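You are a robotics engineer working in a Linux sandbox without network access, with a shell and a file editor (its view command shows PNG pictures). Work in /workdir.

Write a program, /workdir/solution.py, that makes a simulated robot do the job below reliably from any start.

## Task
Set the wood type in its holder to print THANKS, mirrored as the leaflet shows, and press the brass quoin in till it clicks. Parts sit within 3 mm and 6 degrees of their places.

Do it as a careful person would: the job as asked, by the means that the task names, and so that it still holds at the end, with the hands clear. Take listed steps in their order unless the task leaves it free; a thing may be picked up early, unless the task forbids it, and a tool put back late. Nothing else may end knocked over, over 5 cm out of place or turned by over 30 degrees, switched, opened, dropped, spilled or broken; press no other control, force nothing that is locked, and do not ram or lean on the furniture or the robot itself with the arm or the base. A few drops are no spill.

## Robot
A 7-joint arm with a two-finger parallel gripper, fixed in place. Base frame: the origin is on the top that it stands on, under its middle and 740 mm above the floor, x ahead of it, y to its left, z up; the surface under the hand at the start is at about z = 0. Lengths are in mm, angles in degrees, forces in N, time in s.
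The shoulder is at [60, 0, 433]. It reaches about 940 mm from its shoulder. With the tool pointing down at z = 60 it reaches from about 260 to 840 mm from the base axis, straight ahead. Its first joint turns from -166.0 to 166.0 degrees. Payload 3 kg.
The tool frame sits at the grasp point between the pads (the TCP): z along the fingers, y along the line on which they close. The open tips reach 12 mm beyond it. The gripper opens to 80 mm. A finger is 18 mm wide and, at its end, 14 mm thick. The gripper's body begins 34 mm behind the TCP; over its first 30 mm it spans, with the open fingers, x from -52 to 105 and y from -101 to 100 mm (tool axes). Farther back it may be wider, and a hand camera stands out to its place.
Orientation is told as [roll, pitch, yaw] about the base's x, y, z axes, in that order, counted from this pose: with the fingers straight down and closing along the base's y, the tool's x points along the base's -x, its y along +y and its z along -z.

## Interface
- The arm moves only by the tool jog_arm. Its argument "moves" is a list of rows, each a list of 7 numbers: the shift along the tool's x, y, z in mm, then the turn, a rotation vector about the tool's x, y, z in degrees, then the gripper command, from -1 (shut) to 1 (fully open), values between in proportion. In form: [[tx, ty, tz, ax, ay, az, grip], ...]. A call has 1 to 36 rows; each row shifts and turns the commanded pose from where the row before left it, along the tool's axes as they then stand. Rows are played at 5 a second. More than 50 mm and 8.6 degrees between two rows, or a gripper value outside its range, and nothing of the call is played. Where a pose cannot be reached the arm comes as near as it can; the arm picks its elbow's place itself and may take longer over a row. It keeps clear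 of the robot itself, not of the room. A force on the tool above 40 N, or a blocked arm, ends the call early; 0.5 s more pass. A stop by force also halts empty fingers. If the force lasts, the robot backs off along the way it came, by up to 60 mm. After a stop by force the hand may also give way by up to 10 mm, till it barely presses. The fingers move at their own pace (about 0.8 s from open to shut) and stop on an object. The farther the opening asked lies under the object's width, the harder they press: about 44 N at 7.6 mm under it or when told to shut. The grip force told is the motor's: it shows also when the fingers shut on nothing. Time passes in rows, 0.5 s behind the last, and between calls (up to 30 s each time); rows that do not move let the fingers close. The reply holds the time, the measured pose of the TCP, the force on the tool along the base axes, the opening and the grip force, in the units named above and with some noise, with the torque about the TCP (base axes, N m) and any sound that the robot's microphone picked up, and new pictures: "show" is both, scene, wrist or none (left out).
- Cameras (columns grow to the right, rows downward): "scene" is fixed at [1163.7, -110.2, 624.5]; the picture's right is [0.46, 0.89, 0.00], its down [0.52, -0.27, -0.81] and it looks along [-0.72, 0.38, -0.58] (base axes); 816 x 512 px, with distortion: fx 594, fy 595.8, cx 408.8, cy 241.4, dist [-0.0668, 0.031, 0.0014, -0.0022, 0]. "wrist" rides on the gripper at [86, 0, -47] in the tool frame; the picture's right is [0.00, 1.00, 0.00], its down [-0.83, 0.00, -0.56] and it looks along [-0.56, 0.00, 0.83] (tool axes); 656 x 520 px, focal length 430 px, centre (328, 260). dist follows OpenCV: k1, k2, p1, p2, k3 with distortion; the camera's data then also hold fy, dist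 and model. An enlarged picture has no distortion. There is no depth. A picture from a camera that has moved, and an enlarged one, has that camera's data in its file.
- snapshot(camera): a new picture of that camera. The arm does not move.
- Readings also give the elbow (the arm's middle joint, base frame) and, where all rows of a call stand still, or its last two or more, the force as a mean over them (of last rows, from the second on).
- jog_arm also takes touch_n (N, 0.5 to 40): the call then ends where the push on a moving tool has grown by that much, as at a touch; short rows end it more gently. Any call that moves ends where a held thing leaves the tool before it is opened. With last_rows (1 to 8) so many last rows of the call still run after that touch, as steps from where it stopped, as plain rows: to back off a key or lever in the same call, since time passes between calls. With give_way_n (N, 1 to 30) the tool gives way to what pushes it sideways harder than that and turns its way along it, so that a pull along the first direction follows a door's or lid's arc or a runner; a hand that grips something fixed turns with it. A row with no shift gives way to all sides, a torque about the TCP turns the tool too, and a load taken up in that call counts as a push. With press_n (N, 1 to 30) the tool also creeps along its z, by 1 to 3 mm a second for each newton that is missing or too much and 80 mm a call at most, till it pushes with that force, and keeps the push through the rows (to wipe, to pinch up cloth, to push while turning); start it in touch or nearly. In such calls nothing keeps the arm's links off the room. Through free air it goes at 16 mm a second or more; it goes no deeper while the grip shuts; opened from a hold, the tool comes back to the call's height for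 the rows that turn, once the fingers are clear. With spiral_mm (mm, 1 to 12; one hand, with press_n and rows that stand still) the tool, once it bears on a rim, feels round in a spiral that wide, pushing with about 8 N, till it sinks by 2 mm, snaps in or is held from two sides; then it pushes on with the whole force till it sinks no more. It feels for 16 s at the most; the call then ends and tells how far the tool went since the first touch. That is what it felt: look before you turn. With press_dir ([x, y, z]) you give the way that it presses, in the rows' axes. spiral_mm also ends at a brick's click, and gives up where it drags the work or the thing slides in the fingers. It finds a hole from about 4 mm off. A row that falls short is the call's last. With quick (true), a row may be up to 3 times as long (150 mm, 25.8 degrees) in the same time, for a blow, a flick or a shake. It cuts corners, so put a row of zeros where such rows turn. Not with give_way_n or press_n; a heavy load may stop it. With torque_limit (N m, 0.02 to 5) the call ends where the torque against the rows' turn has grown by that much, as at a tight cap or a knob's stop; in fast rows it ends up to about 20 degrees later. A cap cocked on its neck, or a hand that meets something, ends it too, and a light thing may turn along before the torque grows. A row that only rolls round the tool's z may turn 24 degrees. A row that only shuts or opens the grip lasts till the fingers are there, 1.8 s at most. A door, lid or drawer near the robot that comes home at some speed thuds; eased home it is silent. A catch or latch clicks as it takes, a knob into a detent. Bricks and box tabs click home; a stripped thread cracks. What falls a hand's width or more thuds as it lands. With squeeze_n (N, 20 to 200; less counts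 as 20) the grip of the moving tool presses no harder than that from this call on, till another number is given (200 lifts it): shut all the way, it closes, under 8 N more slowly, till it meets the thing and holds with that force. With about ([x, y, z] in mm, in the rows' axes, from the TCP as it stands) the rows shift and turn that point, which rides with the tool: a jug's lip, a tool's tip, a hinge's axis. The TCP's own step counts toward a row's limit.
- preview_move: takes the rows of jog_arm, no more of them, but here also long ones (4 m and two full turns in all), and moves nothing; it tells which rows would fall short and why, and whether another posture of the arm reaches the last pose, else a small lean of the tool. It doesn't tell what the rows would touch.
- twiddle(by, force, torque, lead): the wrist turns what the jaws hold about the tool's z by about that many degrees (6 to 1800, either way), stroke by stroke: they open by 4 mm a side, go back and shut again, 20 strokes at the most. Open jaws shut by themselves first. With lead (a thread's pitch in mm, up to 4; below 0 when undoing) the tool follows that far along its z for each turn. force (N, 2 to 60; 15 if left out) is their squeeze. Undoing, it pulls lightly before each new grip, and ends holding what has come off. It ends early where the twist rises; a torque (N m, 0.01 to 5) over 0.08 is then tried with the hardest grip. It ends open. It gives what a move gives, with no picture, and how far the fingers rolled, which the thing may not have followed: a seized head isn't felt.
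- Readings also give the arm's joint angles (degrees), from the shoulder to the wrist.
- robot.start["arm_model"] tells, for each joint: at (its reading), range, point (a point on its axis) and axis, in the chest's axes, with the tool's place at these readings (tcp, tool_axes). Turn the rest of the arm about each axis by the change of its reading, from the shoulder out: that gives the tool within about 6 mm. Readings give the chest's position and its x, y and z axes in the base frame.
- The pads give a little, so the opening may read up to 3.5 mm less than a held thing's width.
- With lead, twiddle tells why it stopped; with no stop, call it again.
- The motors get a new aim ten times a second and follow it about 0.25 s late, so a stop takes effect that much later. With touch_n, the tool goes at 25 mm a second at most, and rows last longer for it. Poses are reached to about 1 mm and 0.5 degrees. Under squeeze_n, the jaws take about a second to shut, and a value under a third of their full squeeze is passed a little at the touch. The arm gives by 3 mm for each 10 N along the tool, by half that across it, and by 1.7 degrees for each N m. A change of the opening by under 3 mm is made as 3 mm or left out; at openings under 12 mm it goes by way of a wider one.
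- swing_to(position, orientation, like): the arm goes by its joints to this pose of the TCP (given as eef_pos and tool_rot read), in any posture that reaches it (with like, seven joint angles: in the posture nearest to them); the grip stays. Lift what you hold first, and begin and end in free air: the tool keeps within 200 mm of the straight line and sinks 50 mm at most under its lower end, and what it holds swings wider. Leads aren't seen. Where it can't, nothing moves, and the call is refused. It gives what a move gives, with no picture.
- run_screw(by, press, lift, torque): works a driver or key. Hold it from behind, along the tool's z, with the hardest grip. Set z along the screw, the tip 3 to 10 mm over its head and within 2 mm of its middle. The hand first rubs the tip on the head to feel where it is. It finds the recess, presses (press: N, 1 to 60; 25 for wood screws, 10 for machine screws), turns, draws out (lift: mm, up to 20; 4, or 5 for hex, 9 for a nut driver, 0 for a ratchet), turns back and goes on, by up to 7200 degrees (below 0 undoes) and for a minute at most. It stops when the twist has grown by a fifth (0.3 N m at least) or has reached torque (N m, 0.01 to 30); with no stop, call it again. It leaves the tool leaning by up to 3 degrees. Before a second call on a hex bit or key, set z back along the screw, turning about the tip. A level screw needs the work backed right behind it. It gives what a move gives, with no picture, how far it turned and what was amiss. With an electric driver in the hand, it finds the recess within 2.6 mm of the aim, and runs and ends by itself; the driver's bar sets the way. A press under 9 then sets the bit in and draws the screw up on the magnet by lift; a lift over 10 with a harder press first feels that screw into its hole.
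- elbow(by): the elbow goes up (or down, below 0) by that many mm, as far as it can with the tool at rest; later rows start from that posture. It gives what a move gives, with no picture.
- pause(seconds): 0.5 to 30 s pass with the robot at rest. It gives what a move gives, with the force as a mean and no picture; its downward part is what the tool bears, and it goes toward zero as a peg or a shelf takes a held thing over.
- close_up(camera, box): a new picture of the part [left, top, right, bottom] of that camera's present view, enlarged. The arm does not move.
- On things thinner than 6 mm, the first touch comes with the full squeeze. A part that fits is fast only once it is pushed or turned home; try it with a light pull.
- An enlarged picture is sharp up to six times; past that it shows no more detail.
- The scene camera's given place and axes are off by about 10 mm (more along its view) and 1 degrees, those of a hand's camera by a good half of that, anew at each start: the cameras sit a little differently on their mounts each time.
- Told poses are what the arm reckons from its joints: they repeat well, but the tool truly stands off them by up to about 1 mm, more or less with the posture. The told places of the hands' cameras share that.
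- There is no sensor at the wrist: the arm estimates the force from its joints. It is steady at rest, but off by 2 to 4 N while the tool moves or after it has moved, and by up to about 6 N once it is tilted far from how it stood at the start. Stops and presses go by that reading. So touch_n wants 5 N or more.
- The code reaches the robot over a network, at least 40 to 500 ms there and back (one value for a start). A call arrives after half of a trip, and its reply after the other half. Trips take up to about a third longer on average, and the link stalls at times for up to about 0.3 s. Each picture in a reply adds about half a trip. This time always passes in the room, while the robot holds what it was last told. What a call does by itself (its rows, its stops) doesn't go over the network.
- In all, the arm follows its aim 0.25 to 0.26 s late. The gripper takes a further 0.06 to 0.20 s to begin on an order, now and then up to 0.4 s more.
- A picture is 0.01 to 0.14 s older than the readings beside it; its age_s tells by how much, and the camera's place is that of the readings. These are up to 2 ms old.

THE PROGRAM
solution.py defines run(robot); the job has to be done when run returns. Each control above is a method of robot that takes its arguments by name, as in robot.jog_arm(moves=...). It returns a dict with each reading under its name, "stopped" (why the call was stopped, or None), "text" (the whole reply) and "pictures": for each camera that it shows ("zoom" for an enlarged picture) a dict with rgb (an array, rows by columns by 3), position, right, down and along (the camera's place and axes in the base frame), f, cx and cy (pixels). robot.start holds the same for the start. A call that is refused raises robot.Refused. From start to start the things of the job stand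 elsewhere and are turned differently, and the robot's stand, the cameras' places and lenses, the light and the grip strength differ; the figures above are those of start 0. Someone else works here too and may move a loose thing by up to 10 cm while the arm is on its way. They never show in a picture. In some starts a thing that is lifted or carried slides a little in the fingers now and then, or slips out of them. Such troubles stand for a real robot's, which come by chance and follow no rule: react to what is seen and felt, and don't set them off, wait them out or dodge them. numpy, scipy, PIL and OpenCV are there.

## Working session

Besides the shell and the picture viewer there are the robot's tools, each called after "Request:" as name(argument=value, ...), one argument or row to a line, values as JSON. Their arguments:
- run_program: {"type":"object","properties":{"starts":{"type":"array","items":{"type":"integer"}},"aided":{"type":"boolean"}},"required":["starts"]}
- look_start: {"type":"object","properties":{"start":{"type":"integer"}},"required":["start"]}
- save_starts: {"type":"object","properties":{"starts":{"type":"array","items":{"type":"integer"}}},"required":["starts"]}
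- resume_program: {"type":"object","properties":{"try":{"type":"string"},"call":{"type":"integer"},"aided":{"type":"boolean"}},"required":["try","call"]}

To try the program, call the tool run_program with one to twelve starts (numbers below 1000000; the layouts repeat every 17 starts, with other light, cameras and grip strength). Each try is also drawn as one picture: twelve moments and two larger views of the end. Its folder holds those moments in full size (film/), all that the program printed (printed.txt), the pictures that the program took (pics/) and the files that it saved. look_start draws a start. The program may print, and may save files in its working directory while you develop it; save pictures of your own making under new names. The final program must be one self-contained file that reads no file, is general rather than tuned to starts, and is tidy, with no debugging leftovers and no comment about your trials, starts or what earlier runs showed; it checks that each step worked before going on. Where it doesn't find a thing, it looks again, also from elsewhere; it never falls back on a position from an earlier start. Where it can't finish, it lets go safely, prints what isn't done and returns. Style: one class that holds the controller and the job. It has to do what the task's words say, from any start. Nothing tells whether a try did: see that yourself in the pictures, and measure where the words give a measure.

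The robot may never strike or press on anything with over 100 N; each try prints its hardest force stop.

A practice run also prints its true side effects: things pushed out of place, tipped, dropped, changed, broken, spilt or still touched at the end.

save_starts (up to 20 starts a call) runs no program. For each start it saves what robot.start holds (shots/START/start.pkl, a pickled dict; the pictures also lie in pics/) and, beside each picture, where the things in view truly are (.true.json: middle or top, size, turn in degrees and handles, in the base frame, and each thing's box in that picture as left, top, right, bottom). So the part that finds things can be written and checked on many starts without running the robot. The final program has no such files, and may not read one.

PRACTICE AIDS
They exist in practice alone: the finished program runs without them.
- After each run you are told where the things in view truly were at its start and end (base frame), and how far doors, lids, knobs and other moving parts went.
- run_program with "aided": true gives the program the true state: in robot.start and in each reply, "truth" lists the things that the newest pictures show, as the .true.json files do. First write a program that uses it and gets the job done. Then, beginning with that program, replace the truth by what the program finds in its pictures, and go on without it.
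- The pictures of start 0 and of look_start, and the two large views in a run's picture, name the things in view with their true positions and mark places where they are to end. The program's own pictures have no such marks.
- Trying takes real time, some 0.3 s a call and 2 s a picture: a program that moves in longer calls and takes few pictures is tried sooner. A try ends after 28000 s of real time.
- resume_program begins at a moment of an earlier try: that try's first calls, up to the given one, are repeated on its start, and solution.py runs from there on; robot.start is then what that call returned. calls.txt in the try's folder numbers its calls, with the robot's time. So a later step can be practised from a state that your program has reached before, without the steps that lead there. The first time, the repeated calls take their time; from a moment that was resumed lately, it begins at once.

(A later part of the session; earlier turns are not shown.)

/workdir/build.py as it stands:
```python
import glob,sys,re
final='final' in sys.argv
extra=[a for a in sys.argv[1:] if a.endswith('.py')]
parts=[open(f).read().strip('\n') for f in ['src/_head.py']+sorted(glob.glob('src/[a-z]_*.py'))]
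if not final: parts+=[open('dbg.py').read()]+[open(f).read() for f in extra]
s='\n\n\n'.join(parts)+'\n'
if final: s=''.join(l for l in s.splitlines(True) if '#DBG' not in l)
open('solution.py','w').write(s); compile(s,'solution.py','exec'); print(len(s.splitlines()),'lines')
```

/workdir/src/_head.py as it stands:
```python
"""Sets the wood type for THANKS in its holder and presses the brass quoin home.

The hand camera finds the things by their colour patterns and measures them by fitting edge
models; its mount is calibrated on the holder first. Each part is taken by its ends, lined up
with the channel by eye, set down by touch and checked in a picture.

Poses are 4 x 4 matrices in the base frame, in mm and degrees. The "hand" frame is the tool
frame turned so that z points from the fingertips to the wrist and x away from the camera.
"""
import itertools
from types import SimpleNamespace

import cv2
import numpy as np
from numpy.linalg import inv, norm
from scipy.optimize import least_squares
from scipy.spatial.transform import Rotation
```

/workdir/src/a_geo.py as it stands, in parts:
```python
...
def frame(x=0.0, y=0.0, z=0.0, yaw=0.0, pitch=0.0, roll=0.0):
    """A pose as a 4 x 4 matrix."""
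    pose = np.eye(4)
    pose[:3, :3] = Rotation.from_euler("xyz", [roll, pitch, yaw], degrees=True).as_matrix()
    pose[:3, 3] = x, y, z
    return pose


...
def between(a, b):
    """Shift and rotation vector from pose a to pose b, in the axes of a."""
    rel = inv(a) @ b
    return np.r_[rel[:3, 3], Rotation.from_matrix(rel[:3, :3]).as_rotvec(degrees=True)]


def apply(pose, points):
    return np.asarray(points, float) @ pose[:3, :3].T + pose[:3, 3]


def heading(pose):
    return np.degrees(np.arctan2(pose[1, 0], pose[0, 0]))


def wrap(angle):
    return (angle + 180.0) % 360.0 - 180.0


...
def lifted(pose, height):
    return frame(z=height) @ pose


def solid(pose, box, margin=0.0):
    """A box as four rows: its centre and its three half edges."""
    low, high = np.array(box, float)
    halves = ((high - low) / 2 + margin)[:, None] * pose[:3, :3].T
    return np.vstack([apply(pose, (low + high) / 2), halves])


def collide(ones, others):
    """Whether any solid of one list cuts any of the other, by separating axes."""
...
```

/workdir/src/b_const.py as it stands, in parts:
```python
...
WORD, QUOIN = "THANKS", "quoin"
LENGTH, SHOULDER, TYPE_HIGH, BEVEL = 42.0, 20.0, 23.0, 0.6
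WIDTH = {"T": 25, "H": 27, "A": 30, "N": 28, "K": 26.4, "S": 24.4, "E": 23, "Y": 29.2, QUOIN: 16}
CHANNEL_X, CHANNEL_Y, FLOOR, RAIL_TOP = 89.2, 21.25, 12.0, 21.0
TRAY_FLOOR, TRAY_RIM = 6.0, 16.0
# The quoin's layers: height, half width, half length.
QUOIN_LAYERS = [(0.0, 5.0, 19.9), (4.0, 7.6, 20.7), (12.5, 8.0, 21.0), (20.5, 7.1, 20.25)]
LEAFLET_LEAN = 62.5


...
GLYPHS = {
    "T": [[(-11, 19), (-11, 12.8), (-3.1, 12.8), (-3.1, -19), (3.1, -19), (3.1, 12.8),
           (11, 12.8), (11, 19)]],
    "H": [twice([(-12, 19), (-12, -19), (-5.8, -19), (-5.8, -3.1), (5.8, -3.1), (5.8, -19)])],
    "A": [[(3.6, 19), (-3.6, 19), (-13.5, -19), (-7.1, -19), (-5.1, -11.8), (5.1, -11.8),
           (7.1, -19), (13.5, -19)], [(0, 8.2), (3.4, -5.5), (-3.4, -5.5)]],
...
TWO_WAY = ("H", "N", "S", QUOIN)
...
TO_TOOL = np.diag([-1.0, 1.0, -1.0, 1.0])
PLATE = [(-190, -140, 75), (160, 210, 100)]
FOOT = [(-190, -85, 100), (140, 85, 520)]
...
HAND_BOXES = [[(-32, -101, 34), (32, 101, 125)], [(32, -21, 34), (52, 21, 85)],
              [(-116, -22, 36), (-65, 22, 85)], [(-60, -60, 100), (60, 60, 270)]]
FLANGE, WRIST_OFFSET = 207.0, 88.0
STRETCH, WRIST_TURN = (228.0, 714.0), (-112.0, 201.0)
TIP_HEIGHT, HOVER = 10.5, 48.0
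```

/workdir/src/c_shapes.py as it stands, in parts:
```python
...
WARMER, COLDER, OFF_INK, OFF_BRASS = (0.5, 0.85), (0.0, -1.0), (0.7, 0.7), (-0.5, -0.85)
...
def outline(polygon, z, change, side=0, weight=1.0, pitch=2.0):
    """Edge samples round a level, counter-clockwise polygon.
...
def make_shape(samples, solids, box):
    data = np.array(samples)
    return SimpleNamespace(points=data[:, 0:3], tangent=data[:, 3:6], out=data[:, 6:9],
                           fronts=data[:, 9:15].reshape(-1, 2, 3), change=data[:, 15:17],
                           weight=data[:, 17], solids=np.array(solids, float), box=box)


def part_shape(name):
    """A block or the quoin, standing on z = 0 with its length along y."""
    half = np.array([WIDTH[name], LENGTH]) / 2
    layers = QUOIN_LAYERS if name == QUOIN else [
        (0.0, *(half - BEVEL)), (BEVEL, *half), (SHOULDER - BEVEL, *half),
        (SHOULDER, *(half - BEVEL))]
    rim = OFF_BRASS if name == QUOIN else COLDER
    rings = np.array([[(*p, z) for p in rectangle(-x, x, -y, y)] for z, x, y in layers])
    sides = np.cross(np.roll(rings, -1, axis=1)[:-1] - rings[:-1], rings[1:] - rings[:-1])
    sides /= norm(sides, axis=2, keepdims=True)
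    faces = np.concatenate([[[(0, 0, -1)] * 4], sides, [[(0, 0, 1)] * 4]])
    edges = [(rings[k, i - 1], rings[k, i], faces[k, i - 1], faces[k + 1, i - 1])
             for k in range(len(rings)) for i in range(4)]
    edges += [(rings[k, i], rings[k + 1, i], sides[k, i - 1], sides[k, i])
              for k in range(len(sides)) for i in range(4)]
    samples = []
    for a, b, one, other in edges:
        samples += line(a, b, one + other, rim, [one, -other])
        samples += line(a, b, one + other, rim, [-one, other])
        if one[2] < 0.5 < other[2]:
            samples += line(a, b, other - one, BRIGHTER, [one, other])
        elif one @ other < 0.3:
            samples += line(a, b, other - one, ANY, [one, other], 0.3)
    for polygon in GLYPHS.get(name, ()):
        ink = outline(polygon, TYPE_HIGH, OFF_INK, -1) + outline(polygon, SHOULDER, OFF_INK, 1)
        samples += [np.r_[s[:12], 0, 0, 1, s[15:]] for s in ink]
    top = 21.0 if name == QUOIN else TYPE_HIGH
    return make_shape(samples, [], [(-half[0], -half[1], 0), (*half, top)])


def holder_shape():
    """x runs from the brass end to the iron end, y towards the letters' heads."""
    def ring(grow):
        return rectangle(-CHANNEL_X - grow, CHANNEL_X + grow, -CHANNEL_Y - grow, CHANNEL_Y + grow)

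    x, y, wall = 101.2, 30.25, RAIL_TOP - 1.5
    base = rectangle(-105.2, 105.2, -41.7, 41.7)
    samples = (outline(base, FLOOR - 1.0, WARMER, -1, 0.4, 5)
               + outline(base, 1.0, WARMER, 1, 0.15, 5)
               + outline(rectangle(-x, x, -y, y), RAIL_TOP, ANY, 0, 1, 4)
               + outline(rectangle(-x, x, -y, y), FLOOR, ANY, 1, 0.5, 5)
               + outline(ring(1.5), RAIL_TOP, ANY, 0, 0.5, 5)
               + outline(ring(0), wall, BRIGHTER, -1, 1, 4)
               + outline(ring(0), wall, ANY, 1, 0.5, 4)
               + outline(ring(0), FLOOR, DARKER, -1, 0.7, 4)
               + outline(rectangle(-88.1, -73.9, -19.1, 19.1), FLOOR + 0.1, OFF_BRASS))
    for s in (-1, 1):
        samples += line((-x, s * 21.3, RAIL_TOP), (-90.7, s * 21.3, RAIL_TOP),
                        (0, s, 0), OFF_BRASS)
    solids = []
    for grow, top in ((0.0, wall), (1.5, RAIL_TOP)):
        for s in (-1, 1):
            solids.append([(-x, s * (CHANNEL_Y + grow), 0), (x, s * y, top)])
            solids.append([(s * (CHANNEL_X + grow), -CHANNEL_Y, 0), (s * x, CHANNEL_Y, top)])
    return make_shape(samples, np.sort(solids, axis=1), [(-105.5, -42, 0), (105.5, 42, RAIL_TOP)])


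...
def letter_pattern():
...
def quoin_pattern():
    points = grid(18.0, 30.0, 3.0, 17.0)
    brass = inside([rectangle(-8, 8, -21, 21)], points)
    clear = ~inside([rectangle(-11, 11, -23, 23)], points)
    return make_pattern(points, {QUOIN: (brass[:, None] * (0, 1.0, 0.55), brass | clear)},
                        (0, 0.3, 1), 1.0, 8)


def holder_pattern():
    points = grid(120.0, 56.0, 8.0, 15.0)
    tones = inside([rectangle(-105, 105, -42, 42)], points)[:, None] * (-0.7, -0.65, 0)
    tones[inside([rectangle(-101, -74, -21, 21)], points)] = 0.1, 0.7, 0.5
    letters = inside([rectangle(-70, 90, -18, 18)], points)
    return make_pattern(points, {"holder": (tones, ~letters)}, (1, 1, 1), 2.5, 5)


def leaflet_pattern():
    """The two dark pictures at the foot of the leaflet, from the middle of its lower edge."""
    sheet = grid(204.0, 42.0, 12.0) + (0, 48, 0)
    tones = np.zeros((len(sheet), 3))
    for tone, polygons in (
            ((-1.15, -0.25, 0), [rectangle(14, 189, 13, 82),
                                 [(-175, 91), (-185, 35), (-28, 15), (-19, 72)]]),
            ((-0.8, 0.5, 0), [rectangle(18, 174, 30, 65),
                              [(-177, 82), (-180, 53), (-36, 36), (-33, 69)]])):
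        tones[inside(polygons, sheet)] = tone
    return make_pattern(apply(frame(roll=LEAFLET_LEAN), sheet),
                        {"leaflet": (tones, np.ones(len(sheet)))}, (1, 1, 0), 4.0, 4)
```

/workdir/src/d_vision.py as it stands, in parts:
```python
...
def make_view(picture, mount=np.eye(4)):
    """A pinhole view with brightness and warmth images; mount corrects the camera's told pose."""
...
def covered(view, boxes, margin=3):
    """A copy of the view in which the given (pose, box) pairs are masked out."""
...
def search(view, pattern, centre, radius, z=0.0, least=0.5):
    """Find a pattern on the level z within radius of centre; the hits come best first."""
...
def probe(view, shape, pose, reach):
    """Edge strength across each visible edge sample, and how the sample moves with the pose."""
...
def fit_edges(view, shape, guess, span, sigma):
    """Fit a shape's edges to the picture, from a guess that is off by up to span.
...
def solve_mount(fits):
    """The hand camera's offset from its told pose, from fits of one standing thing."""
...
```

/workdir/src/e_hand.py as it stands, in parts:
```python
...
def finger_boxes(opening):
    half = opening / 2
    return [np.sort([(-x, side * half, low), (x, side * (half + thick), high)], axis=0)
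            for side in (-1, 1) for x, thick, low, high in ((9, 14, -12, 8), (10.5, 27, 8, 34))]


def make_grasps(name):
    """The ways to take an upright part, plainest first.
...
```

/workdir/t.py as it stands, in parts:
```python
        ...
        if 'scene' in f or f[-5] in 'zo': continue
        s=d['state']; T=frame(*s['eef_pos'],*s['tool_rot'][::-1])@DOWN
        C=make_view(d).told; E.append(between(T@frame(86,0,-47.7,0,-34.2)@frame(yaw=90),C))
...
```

```bash
cd /workdir; cat >> src/b_const.py <<'E'
CAMERA = TO_TOOL @ frame(86, 0, -47.7, 0, -34.2) @ frame(yaw=90)
E
python3 - <<'E'
p='/workdir/src/c_shapes.py'; s=open(p).read()
s=s.replace('''    for polygon in GLYPHS.get(name, ()):
        ink = outline(polygon, TYPE_HIGH, OFF_INK, -1) + outline(polygon, SHOULDER, OFF_INK, 1)
        samples += [np.r_[s[:12], 0, 0, 1, s[15:]] for s in ink]
    top = 21.0 if name == QUOIN else TYPE_HIGH
    return make_shape(samples, [], [(-half[0], -half[1], 0), (*half, top)])
''','''    top = 21.0 if name == QUOIN else TYPE_HIGH
    return make_shape(samples + face_edges(name, 0.0), [], [(*-half, 0), (*half, top)])
''')
s=s.replace('''def part_shape(name):''','''def face_edges(name, z, x=0.0):
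    """Edge samples of the raised letter on a block that stands at x and z."""
    samples = []
    for polygon in GLYPHS.get(name, ()):
        polygon = np.add(polygon, (x, 0))
        samples += outline(polygon, z + TYPE_HIGH, OFF_INK, -1)
        samples += outline(polygon, z + SHOULDER, OFF_INK, 1)
    return [np.r_[s[:12], 0, 0, 1, s[15:]] for s in samples]


def part_shape(name):''')
s=s.replace('''def holder_shape():
    """x runs from the brass end to the iron end, y towards the letters' heads."""''','''def holder_shape(row):
    """The holder with the parts in it; row maps their names to their places along x.

    x runs from the brass end to the iron end, y towards the letters' heads.
    """''')
s=s.replace('''    return make_shape(samples, np.sort(solids, axis=1),''','''    for name, at in row.items():
        samples += face_edges(name, FLOOR, at)
        half = WIDTH[name] / 2
        solids.append([(at - half, -LENGTH / 2, FLOOR), (at + half, LENGTH / 2, FLOOR + SHOULDER)])
    return make_shape(samples, np.sort(solids, axis=1),''')
s=s.replace('''[(-105.5, -42, 0), (105.5, 42, RAIL_TOP)])''','''HOLDER_BOX)''')
open(p,'w').write(s)
p='/workdir/src/b_const.py'; s=open(p).read()
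s=s.replace('''TRAY_FLOOR, TRAY_RIM''','''HOLDER_BOX = [(-105.5, -42, 0), (105.5, 42, RAIL_TOP)]
TRAY_FLOOR, TRAY_RIM''',1)
s=s.replace('''LEAFLET_LEAN = 62.5
''','''LEAFLET_LEAN, LEAFLET_BOX = 62.5, [(-210, 0, -60), (210, 297, 0)]
# Each part's place along the channel, from the iron end on.
PLACES = {name: CHANNEL_X - sum(WIDTH[other] + 0.2 for other in WORD[:i]) - WIDTH[name] / 2 - 0.2
          for i, name in enumerate([*WORD, QUOIN])}
''')
open(p,'w').write(s)
E
cat >> src/e_hand.py <<'E'


def blend(stops, step):
    """Poses through the stops (x, y, z, yaw, pitch, roll), each within one row of the last."""
    path = [frame(*stops[0])]
    for a, b in zip(stops, stops[1:]):
        count = int(np.ceil(max(norm((b - a)[:3]) / step, abs(b - a)[3:].sum() / 7.5)))
        path += [frame(*(a + (b - a) * (i + 1) / count)) for i in range(count)]
    return path
E
cat > src/g_job.py <<'E'
# ---------------------------------------------------------------- the controller and the job
class TypeSetter:
    """A step that does not work out raises RuntimeError; run then looks again and goes on."""

    def __init__(self, robot):
        self.robot = robot
        self.reply = self.hand = None
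        self.read(robot.start)
        self.shoulder = np.add(robot.start["chest position"], robot.start["arm_model"]["point"][0])
        self.opening = 80.0
        self.mount = np.eye(4)
        self.shapes = {name: part_shape(name) for name in WIDTH}
        self.grasps = {name: make_grasps(name) for name in PLACES}
        self.patterns = {"letter": letter_pattern(), QUOIN: quoin_pattern(),
                         "holder": holder_pattern(), "leaflet": leaflet_pattern()}
        self.holder = self.leaflet = None
        self.loose = {}     # the poses of the parts that lie about
        self.row = {}       # the places of the parts that are set
        self.spots = []     # the poses that parts were taken from
        self.held = None    # the part in the fingers: its name and its pose in the hand
        self.clicked = False

    # ------------------------------------------------------------ what is within reach
    def stance(self, pose):
        """x, y, z, yaw, pitch and roll, with the yaw unwound to lie within the wrist's range."""
        roll, pitch, yaw = Rotation.from_matrix(pose[:3, :3]).as_euler("xyz", degrees=True)
        x, y = (pose[:3, 3] - self.shoulder)[:2]
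        middle = np.degrees(np.arctan2(y, x)) + np.mean(WRIST_TURN)
        return np.r_[pose[:3, 3], middle + wrap(yaw - middle), pitch, roll]

    def in_reach(self, hand, slack=0.0):
        x, y, z = (self.shoulder - apply(hand, (0, 0, FLANGE))) @ hand[:3, :3]
        stretch = np.hypot(np.hypot(x, y) - WRIST_OFFSET, z)
        middle = np.mean(WRIST_TURN)
        turn = middle + wrap(-np.degrees(np.arctan2(-y, -x)) - middle)
        return (STRETCH[0] - slack < stretch < STRETCH[1] + slack / 4
                and WRIST_TURN[0] - slack < turn < WRIST_TURN[1] + slack)

    def things(self, skip=None):
        """The known things as (pose, box, margin to keep)."""
        things = [(np.eye(4), PLATE, 8), (np.eye(4), FOOT, 8)]
        if self.leaflet is not None:
            things.append((self.leaflet @ frame(roll=LEAFLET_LEAN), LEAFLET_BOX, 12))
        if self.holder is not None:
            things.append((self.holder, HOLDER_BOX, 0.5))
        parts = {**self.loose, **{name: self.place(name) for name in self.row}}
        return things + [(pose, self.shapes[name].box, 1.5)
                         for name, pose in parts.items() if name != skip]

    def fits(self, hands, opening, skip=None, slack=0.0):
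        """Whether the hand can be at all these poses; slack eases the margins a little."""
        if not all(self.in_reach(hand, slack) for hand in hands):
            return False
        body = np.array([solid(np.eye(4), box, 3.0) for box in HAND_BOXES])
        fingers = np.array([solid(np.eye(4), box) for box in finger_boxes(opening)])
        hands = np.array(hands)
        solids = np.concatenate([body, fingers])[None] @ hands[:, None, :3, :3].swapaxes(2, 3)
        solids[:, :, 0] += hands[:, None, :3, 3]
        heights = solids[:, :len(body), :, 2]
        if (heights[..., 0] - abs(heights[..., 1:]).sum(axis=2)).min() < TRAY_RIM + 3 - slack:
            return False
        return not collide(solids.reshape(-1, 4, 3), [
            solid(pose, box, margin - min(slack, margin))
            for pose, box, margin in self.things(skip)])

    def routes(self, start, goal):
        """Clear paths between two poses in free air, shortest and lowest first."""
        a, b = self.stance(start), self.stance(goal)
        low = max(a[2], b[2])
        detours = [np.r_[centre[:2] + apply(frame(yaw=yaw), (out, 0, 0))[:2], z]
                   for centre in (a, (a + b) / 2, b) for z in {low, max(low, 170), max(low, 400)}
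                   for out, yaw in [(0, 0), *itertools.product((70, 160), range(0, 360, 45))]]
        detours.sort(key=lambda via: norm(via - a[:3]) + norm(via - b[:3]) + via[2])
        for stops in [[a, b]] + [[a, np.r_[via, a[3:]], np.r_[via, b[3:]], b] for via in detours]:
            if self.fits([frame(*stop) for stop in stops[1:]], self.opening, slack=4):
                path = blend(stops, 30 if self.held else 45)
                if len(path) < 2 or self.fits(path[1:], self.opening, slack=4):
                    yield path

    def rows(self, path):
        tools = [pose @ TO_TOOL for pose in path]
        return [[*map(float, between(a, b)), float(self.opening / 40 - 1)]
                for a, b in zip(tools, tools[1:])]

    def previewed(self, path):
        """Whether the robot itself finds that it can follow the path."""
        picks = np.unique(np.linspace(0, len(path) - 1, 30).round().astype(int))
        try:
            reply = self.robot.preview_move(moves=self.rows([path[i] for i in picks]))
        except self.robot.Refused:
            return False
        if "would fall short" in reply: dbg("  preview:", reply["text"][:170]) #DBG
        return "would fall short" not in reply

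    # ------------------------------------------------------------ moving
    def read(self, reply):
        roll, pitch, yaw = reply["tool_rot"]
        self.reply, self.hand = reply, frame(*reply["eef_pos"], yaw, pitch, roll)
        trace(self, reply) #DBG
        return reply

    def play(self, path, **options):
        rows = self.rows([*path, path[-1]])
        for first in range(0, len(rows), 36):
            if self.read(self.robot.jog_arm(moves=rows[first:first + 36], **options))["stopped"]:
                break
        return self.reply["stopped"]

    def move(self, goal, step=20.0, **options):
        """Go straight to a pose nearby; tells why the move was stopped, if it was."""
        a, b = self.stance(self.hand), self.stance(goal)
        b[3] = a[3] + wrap(b[3] - a[3])
        return self.play(blend([a, b], step), **options)

    def travel(self, goal):
        """Go round the things to a pose in free air."""
        for path in itertools.islice(self.routes(self.hand, goal), 6):
            if len(path) < 2 or self.previewed(path):
                stopped = self.play(path)
                if not stopped and norm(between(self.hand, goal)[:3]) > 2.0:
                    stopped = self.move(goal)
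                self.check_hold()
                if stopped:
                    raise RuntimeError(f"the arm was stopped on its way: {stopped}")
                return
        raise RuntimeError("there is no clear way for the arm")

    def set_fingers(self, opening):
        self.opening = opening
        self.play([self.hand] * 4)

    def check_hold(self):
        if self.held and self.reply["grip_width"] < self.held.span - 5:
            name, self.held = self.held.name, None
            raise RuntimeError(f"the {name} slipped out of the fingers")

    # ------------------------------------------------------------ seeing
    def look(self):
        """A view from the hand camera at rest, with the fingers masked out."""
        self.read(self.robot.pause(seconds=0.5))
        view = make_view(self.robot.snapshot(camera="wrist")["pictures"]["wrist"], self.mount)
        self.hand = view.told @ inv(CAMERA)
        keep(self, view) #DBG
        margin = 60 if np.array_equal(self.mount, np.eye(4)) else 6
        return covered(view, [(self.hand, box) for box in finger_boxes(self.reply["grip_width"])],
                       margin)

    def look_at(self, point, distance, pitch=25, turn=None):
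        """View a point from a clear pose as near as may be to the one asked for."""
        x, y = (point - self.shoulder)[:2]
        outward = np.degrees(np.arctan2(y, x))
        wanted = self.stance(self.hand)[3] - outward if turn is None else turn
        options = sorted(itertools.product((1, 1.3, 0.75, 1.8), (pitch, 34, 20, 5, -8, -20),
                                           (wanted, *range(-90, 200, 30))),
                         key=lambda o: 80 * abs(o[0] - 1) + abs(o[1] - pitch) + abs(o[2] - wanted) / 4)
        tries = 0
        for scale, tilt, yaw in options:
            camera = frame(*point, outward + yaw, tilt) @ CAMERA
            camera[:3, 3] = point - scale * distance * camera[:3, 2]
            hand = camera @ inv(CAMERA)
            sight = solid(camera, [(-15, -15, 0), (15, 15, scale * distance - 60)])
            if (hand[2, 3] > 75 and self.fits([hand], self.opening)
                    and not collide([sight], [solid(*thing) for thing in self.things()[:3]])):
                path = next(self.routes(self.hand, hand), None)
                if path is not None and (len(path) < 2 or self.previewed(path)):
                    self.travel(hand)
                    return self.look()
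                tries += 1
                if tries > 8:
                    break
        raise RuntimeError("there is no clear place to look from")

    def without_known(self, view):
        """The view without the leaflet, the robot's stand and the holder."""
        hidden = [(pose, box) for pose, box, _ in self.things()[:3]]
        return covered(view, hidden)

    def spot_leaflet(self, view, centre, radius):
        hits = search(view, self.patterns["leaflet"], centre, radius, 0.0, 0.65)
        if hits:
            self.leaflet = hits[0].pose
            dbg("leaflet", hits[0].score, self.leaflet @ frame(0, 95)) #DBG
        return bool(hits)

    def spot_holder(self, view, centre, radius):
        hits = search(self.without_known(view), self.patterns["holder"], centre, radius, 0.0, 0.55)
        if hits:
            self.holder = hits[0].pose
            dbg("holder", hits[0].score, self.holder) #DBG
        return bool(hits)

    def spot_parts(self, view, centre, radius):
        """Note the upright parts that the view shows within radius of centre."""
        view = covered(self.without_known(view), [(self.holder, HOLDER_BOX)], 0)
        found = {}
        for kind in ("letter", QUOIN):
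            for hit in search(view, self.patterns[kind], centre, radius, TRAY_FLOOR, 0.55):
                fit = fit_edges(view, self.shapes[hit.name], hit.pose, (3, 3, 0, 0, 0, 4),
                                (4, 4, 2, 0.3, 0.3, 5))
                merit = hit.score + fit.support
                dbg("  part", hit.name, hit.score, fit.support, fit.pose) #DBG
                if merit > found.get(hit.name, (1.2,))[0] and hit.name not in self.row:
                    found[hit.name] = merit, frame(*fit.pose[:3, 3], heading(fit.pose))
        self.loose.update({name: pose for name, (_, pose) in found.items()})

    def survey(self):
        """Find the things, and calibrate the hand camera on the holder."""
        scene = make_view(self.robot.start["pictures"]["scene"])
        self.spot_leaflet(scene, (500, 0), 750)
        self.spot_holder(scene, (500, 0), 650)
        self.move(frame(*self.hand[:2, 3], 400, heading(self.hand)), 45)
        overview = self.look_at(self.holder[:3, 3], 560, 25, 0)
        self.spot_holder(overview, self.holder[:2, 3], 150)
        shape, fits, view = holder_shape({}), [], overview
        for distance, pitch, turn in ((230, 34, 0), (260, 10, -80), (240, 0, 0), (260, 10, 90), [0] * 3):
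            fits.append(fit_edges(view, shape, self.holder, (14, 14, 12, 0, 0, 2), (8, 8, 8, 1, 1, 2)))
            self.mount, self.holder, strain = solve_mount(fits)
            dbg("cal", fits[-1].support, strain, between(np.eye(4), self.mount), self.holder) #DBG
            if distance:
                view = self.look_at(apply(self.holder, (0, 0, FLOOR)), distance, pitch, turn)
        overview.pose = overview.told @ self.mount
        self.spot_leaflet(overview, self.leaflet[:2, 3], 120)
        self.spot_parts(overview, self.holder[:2, 3], 450)

    def find_part(self, name, near=None):
        """Look for a part: where it was last, then all round the holder."""
        around = [apply(self.holder @ frame(yaw=yaw), (230, 0, 0)) for yaw in range(0, 360, 60)]
        stops = [] if near is None else [(near, 260, 170)]
        stops += [(self.holder[:3, 3], 560, 450)] + [(point, 400, 250) for point in around]
        for point, distance, radius in stops:
            self.spot_parts(self.look_at(point, distance), point[:2], radius)
            if name in self.loose:
                return
        raise RuntimeError(f"the {name} is nowhere to be seen")

    def refit_holder(self, view):
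        fit = fit_edges(view, holder_shape(self.row), self.holder, (2, 2, 0, 0, 0, 0.6),
                        (2, 2, 0.5, 0.1, 0.1, 0.7))
        dbg("  holder fit", fit.support, fit.count, between(self.holder, fit.pose)) #DBG
        show(view, holder_shape(self.row), fit.pose) #DBG
        if fit.support < 0.45:
            raise RuntimeError("the holder is not where it was")
        self.holder = frame(*fit.pose[:3, 3], heading(fit.pose))

    def refit_held(self, view):
        shape, guess = self.shapes[self.held.name], self.hand @ self.held.pose
        fit = fit_edges(view, shape, guess, (3, 1, 3, 0, 5, 0), (3, 0.7, 3, 0.5, 5, 0.7))
        dbg("  held fit", fit.support, fit.count, between(guess, fit.pose)) #DBG
        show(view, shape, fit.pose) #DBG
        if fit.support < 0.45:
            raise RuntimeError(f"the {self.held.name} does not sit right in the fingers")
        self.held.pose = inv(self.hand) @ fit.pose
        return covered(view, [(fit.pose, shape.box)], 6)

    # ------------------------------------------------------------ planning
    def place(self, name):
        return self.holder @ frame(self.row.get(name, PLACES[name]), 0, FLOOR)

    def ways(self, name, part, goals, by_ends):
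        """Each grasp and goal with which the part can go from its pose to the goal."""
        for grasp in self.grasps[name]:
            if by_ends and not grasp.by_ends:
                continue
            pick = part @ grasp.approach
            if self.fits([pick, lifted(pick, HOVER)], grasp.opening, name):
                for goal in goals:
                    put = goal @ grasp.hold
                    if (self.fits([put, lifted(put, HOVER + 10)], grasp.span + 10, name)
                            and self.fits([put], grasp.span, name)):
                        yield grasp, goal

    def plan(self, name):
        """A grasp, and a spot to set the part down at first if it cannot go straight in."""
        part, place = self.loose[name], self.place(name)
        goals = [place] + [place @ frame(yaw=180)] * (name in TWO_WAY)
        goals.sort(key=lambda goal: abs(wrap(heading(goal) - heading(part))))
        options = [(grasp.cost, grasp, goal, False) for grasp, goal in
                   itertools.islice(self.ways(name, part, goals, True), 12)]
        if not options or options[0][0] > 55:
            for spot, yaw in itertools.product([part] + self.spots[-3:], range(0, 360, 30)):
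                spot = frame(*spot[:3, 3], yaw)
                onward = next(self.ways(name, spot, goals, True), None)
                if onward and onward[0].cost < 30:
                    options += [(40 + onward[0].cost + grasp.cost, grasp, spot, True) for grasp, _
                                in itertools.islice(self.ways(name, part, [spot], False), 1)]
        for cost, grasp, goal, stopover in sorted(options, key=lambda option: option[0])[:15]:
            pick, put = part @ grasp.approach, goal @ grasp.hold
            there = next(self.routes(self.hand, lifted(pick, HOVER)), None)
            over = next(self.routes(lifted(pick, HOVER), lifted(put, HOVER + 10)), None)
            if there and over and self.previewed(there + [pick] + over + [put]):
                dbg("plan", name, cost, stopover, "side/pitch", self.stance(grasp.approach)[:5], "pick", self.stance(pick), "put", self.stance(put)) #DBG
                return grasp, goal, stopover
        raise RuntimeError(f"the arm cannot take the {name} to its place")

    # ------------------------------------------------------------ the job
    def take(self, name, grasp):
        self.opening = grasp.opening
        self.travel(lifted(self.loose[name] @ grasp.approach, HOVER))
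        guess = self.loose.pop(name)
        view = self.look()
        fit = fit_edges(view, self.shapes[name], guess, (6, 6, 0, 0, 0, 8), (5, 5, 1.5, 0.3, 0.3, 8))
        dbg("  hover fit", fit.support, fit.count, between(guess, fit.pose), fit.pose) #DBG
        show(view, self.shapes[name], fit.pose) #DBG
        if fit.support < 0.5:
            raise RuntimeError(f"the {name} is not where it was")
        part = frame(*fit.pose[:3, 3], heading(fit.pose))
        pick = part @ grasp.approach
        self.move(lifted(pick, 18))
        if self.move(pick, 6, touch_n=8):
            raise RuntimeError(f"the fingers met something beside the {name}")
        dbg("  at pick", between(pick, self.hand)) #DBG
        self.set_fingers(grasp.span - 9)
        self.held = SimpleNamespace(name=name, span=grasp.span, pose=inv(grasp.hold))
        self.spots.append(part)
        self.move(lifted(self.hand, HOVER))
        self.check_hold()

    def let_go(self):
        self.set_fingers(self.held.span + 10)
        self.held = None
        self.move(lifted(self.hand, 20), 10)
        self.move(lifted(self.hand, HOVER - 10))

    def set_down(self, spot):
        name = self.held.name
        put = spot @ inv(self.held.pose)
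        self.travel(lifted(put, HOVER))
        self.move(lifted(put, 10))
        self.move(lifted(put, -6), 3, touch_n=6)
        self.loose[name] = frame(*(self.hand @ self.held.pose)[:2, 3], spot[2, 3], heading(spot))
        self.let_go()

    def insert(self, goal):
        name = self.held.name
        turned = frame(yaw=180 * (abs(wrap(heading(goal) - heading(self.holder))) > 90))
        gap = 0.0 if name == QUOIN else 2.5

        def aim(gap, height):
            return self.place(name) @ frame(-gap, 0, height) @ turned @ inv(self.held.pose)

        self.travel(aim(gap, HOVER + 10))
        for height in (27, 14, 14):
            self.refit_holder(self.refit_held(self.look()))
            dbg("  off", height, between(aim(gap, 0) @ self.held.pose, self.hand @ self.held.pose)) #DBG
            self.move(aim(gap, height))
        if name == QUOIN:
            self.move(aim(0, -2), 2, touch_n=7)
            dbg("  depth", between(aim(0, 0) @ self.held.pose, self.hand @ self.held.pose)) #DBG
            for force in (12, 20, 30):
                self.play([self.hand] * 8, press_n=force)
                dbg("  press", force, between(aim(0, 0) @ self.held.pose, self.hand @ self.held.pose), self.reply["text"][-200:]) #DBG
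        else:
            self.move(aim(gap, 1.5), 3, touch_n=7)
            dbg("  depth", between(aim(0, 0) @ self.held.pose, self.hand @ self.held.pose)) #DBG
            self.move(aim(0, 1.5), 1, touch_n=6)
            dbg("  slid", between(aim(0, 0) @ self.held.pose, self.hand @ self.held.pose)) #DBG
            self.move(lifted(self.hand, -3), 1, touch_n=5)
            dbg("  down", between(aim(0, 0) @ self.held.pose, self.hand @ self.held.pose)) #DBG
        self.let_go()
        view = self.look()
        self.row[name] = PLACES[name]
        self.refit_holder(view)
        fit = fit_edges(view, self.shapes[name], self.place(name), (3, 1, 0, 0, 0, 0), (3, 1, 2, 2, 2, 2))
        dbg("  SET", name, fit.support, between(self.place(name), fit.pose)) #DBG
        show(view, self.shapes[name], fit.pose) #DBG
        self.row[name] = between(self.holder, fit.pose)[0]

    def run(self):
        self.survey()
        for name in PLACES:
            while name not in self.row:
                if name not in self.loose:
                    self.find_part(name)
                grasp, goal, stopover = self.plan(name)
                self.take(name, grasp)
                if stopover:
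                    self.set_down(goal)
                else:
                    self.insert(goal)


def run(robot):
    TypeSetter(robot).run()
E
cat > dbg.py <<'E'
import pickle
_S={'n':0,'t':0,'im':None,'v':True}
def _f(a):
    if isinstance(a,np.ndarray) and a.shape==(4,4): return f"<{a[0,3]:.1f} {a[1,3]:.1f} {a[2,3]:.1f} y{heading(a):.1f}>"
    if isinstance(a,np.ndarray): return '['+' '.join(f'{v:.1f}' for v in a.ravel())+']'
    if isinstance(a,(float,np.floating)): return f'{a:.2f}'
    return str(a)
_log=open('log.txt','w')
def dbg(*a):
    _log.write(f"{_S['t']:.0f}s p{_S['n']} "+' '.join(_f(v) for v in a)+'\n'); _log.flush()
def trace(s,r):
    _S['t']=r['time_s']
    known={'stopped','time_s','eef_pos','tool_rot','wrist_force','wrist_torque','grip_width','grip_force','joint angles','elbow','chest position','chest axes','arm_model','text','pictures','truth','mean force','joints allow a turn about the tool\'s z of'}
    extra={k:v for k,v in r.items() if k not in known}
    _log.write(f"      . {r['time_s']} {r['eef_pos']} {r['tool_rot']} F{r['wrist_force']} w{r['grip_width']} g{r['grip_force']} q{[round(v) for v in r['joint angles']]}\n")
    if r['stopped'] or extra: dbg('   !',r['stopped'],extra or '','F',r['wrist_force'],'w',r['grip_width'])
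def keep(s,view):
    _S['n']+=1
    _S['im']=cv2.resize(np.clip(view.rgb-12,0,255).astype(np.uint8),None,fx=2,fy=2,interpolation=cv2.INTER_CUBIC)
    pickle.dump(dict(told=view.told,mount=s.mount,holder=s.holder,row=dict(s.row),held=s.held and dict(vars(s.held)),loose=dict(s.loose),width=s.reply['grip_width'],leaflet=s.leaflet),open(f"v{_S['n']:03d}.pkl",'wb'))
def show(view,shape,pose):
    seen=probe(view,shape,pose,1)
    if seen is not None:
        for u in seen.pixels: cv2.circle(_S['im'],tuple((((u+.5)*2-.5)*16).astype(int)),18,(255,0,0),-1,cv2.LINE_AA,4)
    cv2.imwrite(f"o{_S['n']:03d}.jpg",_S['im'][...,::-1],[1,80])
E
python3 build.py
```

```text
981 lines
```

Request:
run_program(
  starts=[2],
)

```text
start 2: the program crashed; ended at 234 s after 195 calls; force stops 0; side effects: none; picture: runs/006_start2/film.png
truly, at the start (base frame, mm): iron type holder middle [501.0, -200.0, 11.0], turned 28.0 degrees; letter t block middle [387.0, -71.0, 18.0], turned -17.0 degrees; letter h block middle [606.0, -322.0, 18.0], turned -46.0 degrees; letter a block middle [420.0, 7.0, 18.0], turned -28.0 degrees; letter n block middle [352.0, 38.0, 18.0], turned -18.0 degrees; letter k block middle [674.0, -268.0, 18.0], turned -53.0 degrees; letter s block middle [670.0, -393.0, 18.0], turned -51.0 degrees; brass quoin middle [660.0, -338.0, 17.0], turned -48.0 degrees; letter e block middle [319.0, -41.0, 18.0], turned -25.0 degrees; wood type tray middle [371.0, -18.0, 8.0], turned -22.0 degrees; quoin tray middle [669.0, -330.0, 8.0], turned -48.0 degrees; letter y block middle [730.0, -328.0, 18.0], turned -45.0 degrees
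truly, at the end (base frame, mm): iron type holder middle [501.0, -200.0, 11.0], turned 28.0 degrees; letter t block middle [569.0, -164.0, 24.0], turned 28.0 degrees; letter h block middle [546.0, -176.0, 24.0], turned 28.0 degrees; letter a block middle [520.0, -190.0, 24.0], turned 28.0 degrees; letter n block middle [495.0, -203.0, 24.0], turned 28.0 degrees; letter k block middle [471.0, -216.0, 24.0], turned 28.0 degrees; letter s block middle [448.0, -227.0, 24.0], turned -152.0 degrees; brass quoin middle [660.0, -338.0, 17.0], turned -48.0 degrees; letter e block middle [319.0, -41.0, 18.0], turned -25.0 degrees; wood type tray middle [371.0, -18.0, 8.0], turned -22.0 degrees; quoin tray middle [669.0, -330.0, 8.0], turned -48.0 degrees; letter y block middle [730.0, -328.0, 18.0], turned -45.0 degrees; wood type leaflet middle [651.0, 57.0, 133.0], turned -44.0 degrees
Traceback (most recent call last):
  File "solution.py", line 953, in run
    TypeSetter(robot).run()
    ~~~~~~~~~~~~~~~~~~~~~^^
  File "solution.py", line 944, in run
    grasp, goal, stopover = self.plan(name)
                            ~~~~~~~~~^^^^^^
  File "solution.py", line 863, in plan
    raise RuntimeError(f"the arm cannot take the {name} to its place")
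RuntimeError: the arm cannot take the quoin to its place
```

```bash
cd /workdir; grep -v '^      \.' runs/006_start2/log.txt | cut -c1-200
```

```text
0s p0 leaflet 0.90 <644.8 49.5 0.0 y-43.0>
0s p0 holder 0.81 <500.0 -212.5 0.0 y26.3>
17s p1 holder 0.76 <495.0 -200.0 0.0 y27.5>
17s p1 cal 0.80 0.04 [-0.0 0.3 -1.9 -0.3 -0.2 -0.0] <499.6 -202.1 0.0 y27.5>
22s p2 cal 0.96 0.37 [-0.1 -0.8 -3.1 -0.0 -0.2 -0.1] <495.4 -201.3 0.0 y27.6>
28s p3 cal 0.93 0.52 [4.1 3.0 -3.1 0.1 -0.3 -0.5] <500.1 -199.1 0.0 y28.0>
33s p4 cal 0.92 0.53 [4.2 3.1 -3.3 0.1 -0.3 -0.0] <500.2 -199.1 0.0 y27.5>
38s p5 cal 0.92 0.61 [4.3 3.0 -3.2 0.0 -0.3 -0.1] <500.3 -199.1 0.0 y27.6>
38s p5 leaflet 0.71 <650.0 56.3 0.0 y-44.0>
38s p5   part H 0.91 0.93 <605.4 -322.4 5.4 y-45.8>
38s p5   part T 0.91 0.94 <386.3 -70.2 5.4 y-16.9>
38s p5   part A 0.88 0.98 <419.7 8.0 5.1 y-27.2>
38s p5   part K 0.87 0.98 <674.0 -268.4 5.0 y-52.6>
38s p5   part Y 0.87 0.98 <730.4 -328.8 4.7 y-43.9>
38s p5   part S 0.85 0.95 <670.3 -393.8 5.1 y129.1>
38s p5   part E 0.81 0.93 <318.7 -40.3 5.4 y-25.0>
38s p5   part N 0.78 0.94 <352.0 38.0 5.5 y-17.6>
38s p5   part quoin 0.93 0.85 <660.5 -336.7 6.0 y132.3>
38s p5 plan T 0.00 False side/pitch [0.0 0.0 22.5 360.0 0.0] pick [386.3 -70.2 27.9 -16.9 0.0 0.0] put [568.1 -163.7 34.5 27.6 0.0 0.0]
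47s p6   hover fit 0.98 165 [1.0 -0.4 0.4 -0.1 0.1 0.1] <387.1 -70.9 5.8 y-16.7>
50s p6   at pick [0.8 0.4 -0.4 0.1 -0.1 0.2]
57s p7   held fit 0.77 115 [-1.6 0.1 0.9 -0.0 0.9 0.1]
57s p7   holder fit 0.96 281 [0.2 -0.1 -0.2 0.0 0.0 -0.0]
57s p7   off 27 [-2.1 -0.3 57.7 0.3 1.1 -0.2]
60s p8   held fit 0.73 114 [-1.1 0.1 0.4 0.1 1.0 0.0]
60s p8   holder fit 0.83 212 [-0.4 -0.2 -0.2 -0.0 0.0 -0.0]
60s p8   off 14 [-0.3 0.1 27.3 0.2 1.2 0.3]
62s p9   held fit 0.71 113 [-0.7 0.3 0.9 0.0 -1.1 0.0]
62s p9   holder fit 0.70 190 [-0.0 -0.0 0.1 -0.0 0.0 -0.0]
62s p9   off 14 [-0.5 0.1 15.3 -0.1 -1.2 0.0]
66s p9   depth [-1.8 0.3 2.1 -0.2 -0.1 -0.0]
67s p9   slid [-1.6 0.1 1.9 0.1 0.6 0.0]
68s p9    ! stopped in row 3: the force on the tool changed by as much as was asked; the commanded pose now lies on the row's line, as far along as the tool got {'stopped in row 3': "the force on the 
68s p9   down [-1.7 0.2 1.9 0.2 0.7 0.0]
73s p10   holder fit 0.93 264 [0.9 0.1 0.0 0.0 0.0 -0.0]
73s p10   SET T 0.79 [-1.5 -0.1 2.6 0.5 -0.0 0.2]
73s p10 plan H 0.00 False side/pitch [0.0 0.0 22.5 360.0 0.0] pick [605.4 -322.4 27.9 -45.8 0.0 0.0] put [545.6 -175.6 34.3 27.6 0.0 0.0]
78s p11   hover fit 0.89 203 [0.2 0.4 0.2 -0.0 0.3 0.1] <605.8 -322.3 5.6 y-45.7>
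81s p11   at pick [0.1 0.0 0.5 0.0 -0.1 0.3]
88s p12   held fit 0.60 149 [-1.9 0.1 0.6 0.1 1.0 -0.0]
88s p12   holder fit 0.94 247 [1.7 -0.2 -0.1 0.0 -0.0 0.1]
88s p12   off 27 [-2.6 -0.2 58.6 0.4 0.7 -0.2]
91s p13   held fit 0.65 149 [0.1 0.0 -0.1 0.1 0.1 0.0]
91s p13   holder fit 0.85 209 [-0.0 0.2 0.0 -0.0 -0.0 0.0]
91s p13   off 14 [0.0 0.7 26.7 -0.1 0.5 0.3]
93s p14   held fit 0.67 149 [-0.1 0.0 0.0 0.0 0.1 0.1]
93s p14   holder fit 0.73 188 [0.0 -0.3 -0.1 -0.0 0.0 0.0]
93s p14   off 14 [-0.5 -0.0 14.1 -0.2 0.1 -0.1]
96s p14   depth [-3.2 0.2 1.1 0.2 0.0 -0.1]
98s p14    ! stopped in row 5: the force on the tool changed by as much as was asked; the commanded pose now lies on the row's line, as far along as the tool got {'stopped in row 5': "the force on the
98s p14   slid [-3.3 0.3 1.1 -0.2 0.4 -0.1]
99s p14    ! stopped in row 3: the force on the tool changed by as much as was asked; the commanded pose now lies on the row's line, as far along as the tool got {'stopped in row 3': "the force on the
99s p14   down [-3.3 0.3 1.1 -0.2 0.4 -0.1]
104s p15   holder fit 0.85 389 [-1.8 0.2 0.1 0.0 0.0 -0.0]
104s p15   SET H 0.71 [-1.5 -0.1 2.1 -0.6 0.4 -0.3]
104s p15 plan A 0.00 False side/pitch [0.0 0.0 22.5 360.0 0.0] pick [419.7 8.0 27.6 -27.2 0.0 0.0] put [520.1 -189.0 34.2 27.6 0.0 0.0]
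109s p16   hover fit 0.93 191 [0.9 -0.4 0.6 -0.1 0.1 -0.7] <420.4 7.2 5.7 y-27.9>
112s p16   at pick [-0.3 0.5 -0.2 0.2 0.1 0.2]
119s p17   held fit 0.64 138 [0.1 -0.0 0.2 -0.1 0.6 0.1]
119s p17   holder fit 0.96 248 [0.0 0.0 0.0 0.0 0.0 0.0]
119s p17   off 27 [-0.2 -0.6 57.0 0.3 0.6 0.2]
121s p18   held fit 0.62 140 [-2.1 0.3 1.0 -0.0 1.2 0.1]
121s p18   holder fit 0.84 209 [-0.0 0.0 0.0 -0.0 0.0 0.0]
121s p18   off 14 [-2.1 0.9 28.0 0.1 1.3 0.2]
124s p19   held fit 0.69 138 [0.1 -0.1 -0.0 0.0 -0.1 -0.0]
124s p19   holder fit 0.62 217 [-0.8 -0.2 0.1 -0.0 0.0 -0.1]
124s p19   off 14 [1.1 -0.8 13.9 -0.4 -0.3 -0.1]
127s p19    ! stopped in row 6: the force on the tool changed by as much as was asked; the commanded pose now lies on the row's line, as far along as the tool got {'stopped in row 6': "the force on th
127s p19   depth [-2.8 0.1 1.3 0.2 -0.0 -0.1]
129s p19   slid [-0.5 0.0 1.1 0.2 -0.0 -0.1]
130s p19    ! stopped in row 3: the force on the tool changed by as much as was asked; the commanded pose now lies on the row's line, as far along as the tool got {'stopped in row 3': "the force on th
130s p19   down [-0.6 0.1 1.1 0.2 -0.0 -0.1]
135s p20   holder fit 0.78 494 [2.7 0.2 -0.2 0.0 0.0 0.0]
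135s p20   SET A 0.85 [-2.4 0.3 0.5 0.6 0.7 0.2]
135s p20 plan N 0.00 False side/pitch [0.0 0.0 22.5 360.0 0.0] pick [352.0 38.0 28.0 -17.6 0.0 0.0] put [495.9 -201.6 34.2 27.6 0.0 0.0]
139s p21   hover fit 0.86 211 [0.9 -0.2 -0.0 -0.1 0.1 -0.3] <352.8 37.6 5.5 y-17.9>
143s p21   at pick [0.4 0.8 -0.0 0.3 0.0 0.2]
150s p22   held fit 0.54 158 [-0.7 -0.0 0.7 -0.2 0.4 0.1]
150s p22   holder fit 0.87 287 [0.8 -0.1 0.2 0.0 0.0 0.0]
150s p22   off 27 [0.2 -0.1 58.4 -0.1 0.6 0.3]
152s p23   held fit 0.57 155 [-1.1 0.1 0.6 0.0 0.4 0.0]
152s p23   holder fit 0.73 292 [-0.3 -0.2 -0.1 0.0 0.0 -0.0]
152s p23   off 14 [-0.9 0.1 27.8 -0.2 0.5 -0.2]
155s p24   held fit 0.60 155 [-0.1 -0.0 0.2 -0.0 -0.4 -0.0]
155s p24   holder fit 0.60 270 [-0.3 -0.1 -0.1 0.0 -0.0 0.0]
155s p24   off 14 [-0.2 0.6 14.2 0.1 -0.4 0.3]
158s p24    ! stopped in row 4: the force on the tool changed by as much as was asked; the commanded pose now lies on the row's line, as far along as the tool got {'stopped in row 4': "the force on th
158s p24   depth [-3.0 -0.0 7.7 0.2 0.2 -0.2]
159s p24    ! stopped in row 4: the force on the tool changed by as much as was asked; the commanded pose now lies on the row's line, as far along as the tool got {'stopped in row 4': "the force on th
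159s p24   slid [-3.1 0.1 6.4 -0.3 0.2 -0.2]
161s p24   down [-3.0 0.0 4.5 -0.3 0.2 -0.2]
167s p25   holder fit 0.64 654 [0.1 0.2 0.0 0.0 0.0 -0.0]
167s p25   SET N 0.71 [-2.3 0.2 0.5 0.1 0.8 0.2]
167s p25 plan K 0.00 False side/pitch [0.0 0.0 22.5 360.0 0.0] pick [674.0 -268.4 27.5 -52.6 0.0 0.0] put [471.9 -214.3 34.1 27.6 0.0 0.0]
173s p26   hover fit 0.86 195 [0.1 0.6 0.8 0.0 0.2 -0.1] <674.5 -268.2 5.7 y-52.7>
176s p26   at pick [-0.4 -0.2 -0.9 -0.1 -0.3 0.2]
184s p27   held fit 0.66 142 [-0.3 0.1 1.2 0.1 1.1 -0.2]
184s p27   holder fit 0.77 350 [-2.9 0.2 0.1 -0.0 0.0 0.1]
184s p27   off 27 [3.4 0.3 59.0 0.2 1.1 -0.8]
187s p28   held fit 0.66 139 [-1.7 -0.2 0.9 -0.1 0.6 -0.0]
187s p28   holder fit 0.77 305 [0.3 -0.3 0.2 -0.0 0.0 -0.0]
187s p28   off 14 [-1.8 0.2 27.8 -0.1 0.6 0.5]
189s p29   held fit 0.66 139 [-0.1 0.4 0.1 -0.1 0.0 0.2]
189s p29   holder fit 0.64 272 [-0.1 0.1 -0.4 0.0 -0.0 -0.0]
189s p29   off 14 [-0.5 0.8 14.2 0.1 -0.1 0.1]
192s p29    ! stopped in row 4: the force on the tool changed by as much as was asked; the commanded pose now lies on the row's line, as far along as the tool got {'stopped in row 4': "the force on th
192s p29   depth [-2.0 -0.5 8.5 -0.3 0.0 -0.4]
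194s p29    ! stopped in row 3: the force on the tool changed by as much as was asked; the commanded pose now lies on the row's line, as far along as the tool got {'stopped in row 3': "the force on th
194s p29   slid [-2.0 -0.1 8.2 -0.2 0.1 -0.2]
195s p29   down [-2.6 -0.1 5.4 -0.2 0.1 -0.2]
200s p30   holder fit 0.55 810 [0.2 0.1 0.4 0.0 0.0 -0.0]
200s p30   SET K 0.75 [-0.8 0.3 0.8 0.3 0.7 0.6]
200s p30 plan S 0.00 False side/pitch [0.0 0.0 22.5 360.0 0.0] pick [670.3 -393.8 27.6 129.1 0.0 0.0] put [446.9 -227.3 34.4 27.6 0.0 0.0]
206s p31   hover fit 0.94 181 [0.8 -0.2 1.2 -0.0 0.1 0.1] <670.0 -393.0 6.3 y129.2>
209s p31   at pick [0.7 0.2 -0.1 -0.2 -0.1 -0.3]
217s p32   held fit 0.61 133 [-1.2 0.1 -0.4 0.1 0.7 -0.2]
217s p32   holder fit 0.73 340 [-0.2 -0.3 0.5 -0.0 -0.1 -0.1]
217s p32   off 27 [0.2 0.5 55.8 -0.1 1.1 0.1]
220s p33   held fit 0.62 133 [-1.4 -0.0 0.6 0.0 1.1 -0.0]
220s p33   holder fit 0.68 275 [-0.2 0.1 -0.4 0.0 -0.0 0.1]
220s p33   off 14 [-1.5 0.3 28.2 -0.0 1.0 -0.3]
222s p34   held fit 0.69 133 [0.2 0.1 0.0 0.0 -0.3 0.1]
222s p34   holder fit 0.54 246 [0.1 0.1 -0.1 0.0 0.0 0.0]
222s p34   off 14 [0.6 -0.0 14.5 0.2 -0.4 0.2]
226s p34   depth [-2.5 0.1 1.3 0.3 -0.0 0.2]
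227s p34   slid [-0.1 0.0 1.2 -0.2 0.2 -0.3]
228s p34    ! stopped in row 3: the force on the tool changed by as much as was asked; the commanded pose now lies on the row's line, as far along as the tool got {'stopped in row 3': "the force on th
228s p34   down [-0.2 -0.2 1.2 -0.2 0.2 -0.3]
234s p35   holder fit 0.57 853 [2.6 -0.2 0.1 0.0 -0.0 -0.1]
234s p35   SET S 0.74 [-1.6 -0.1 -0.1 0.2 0.7 -0.1]
```

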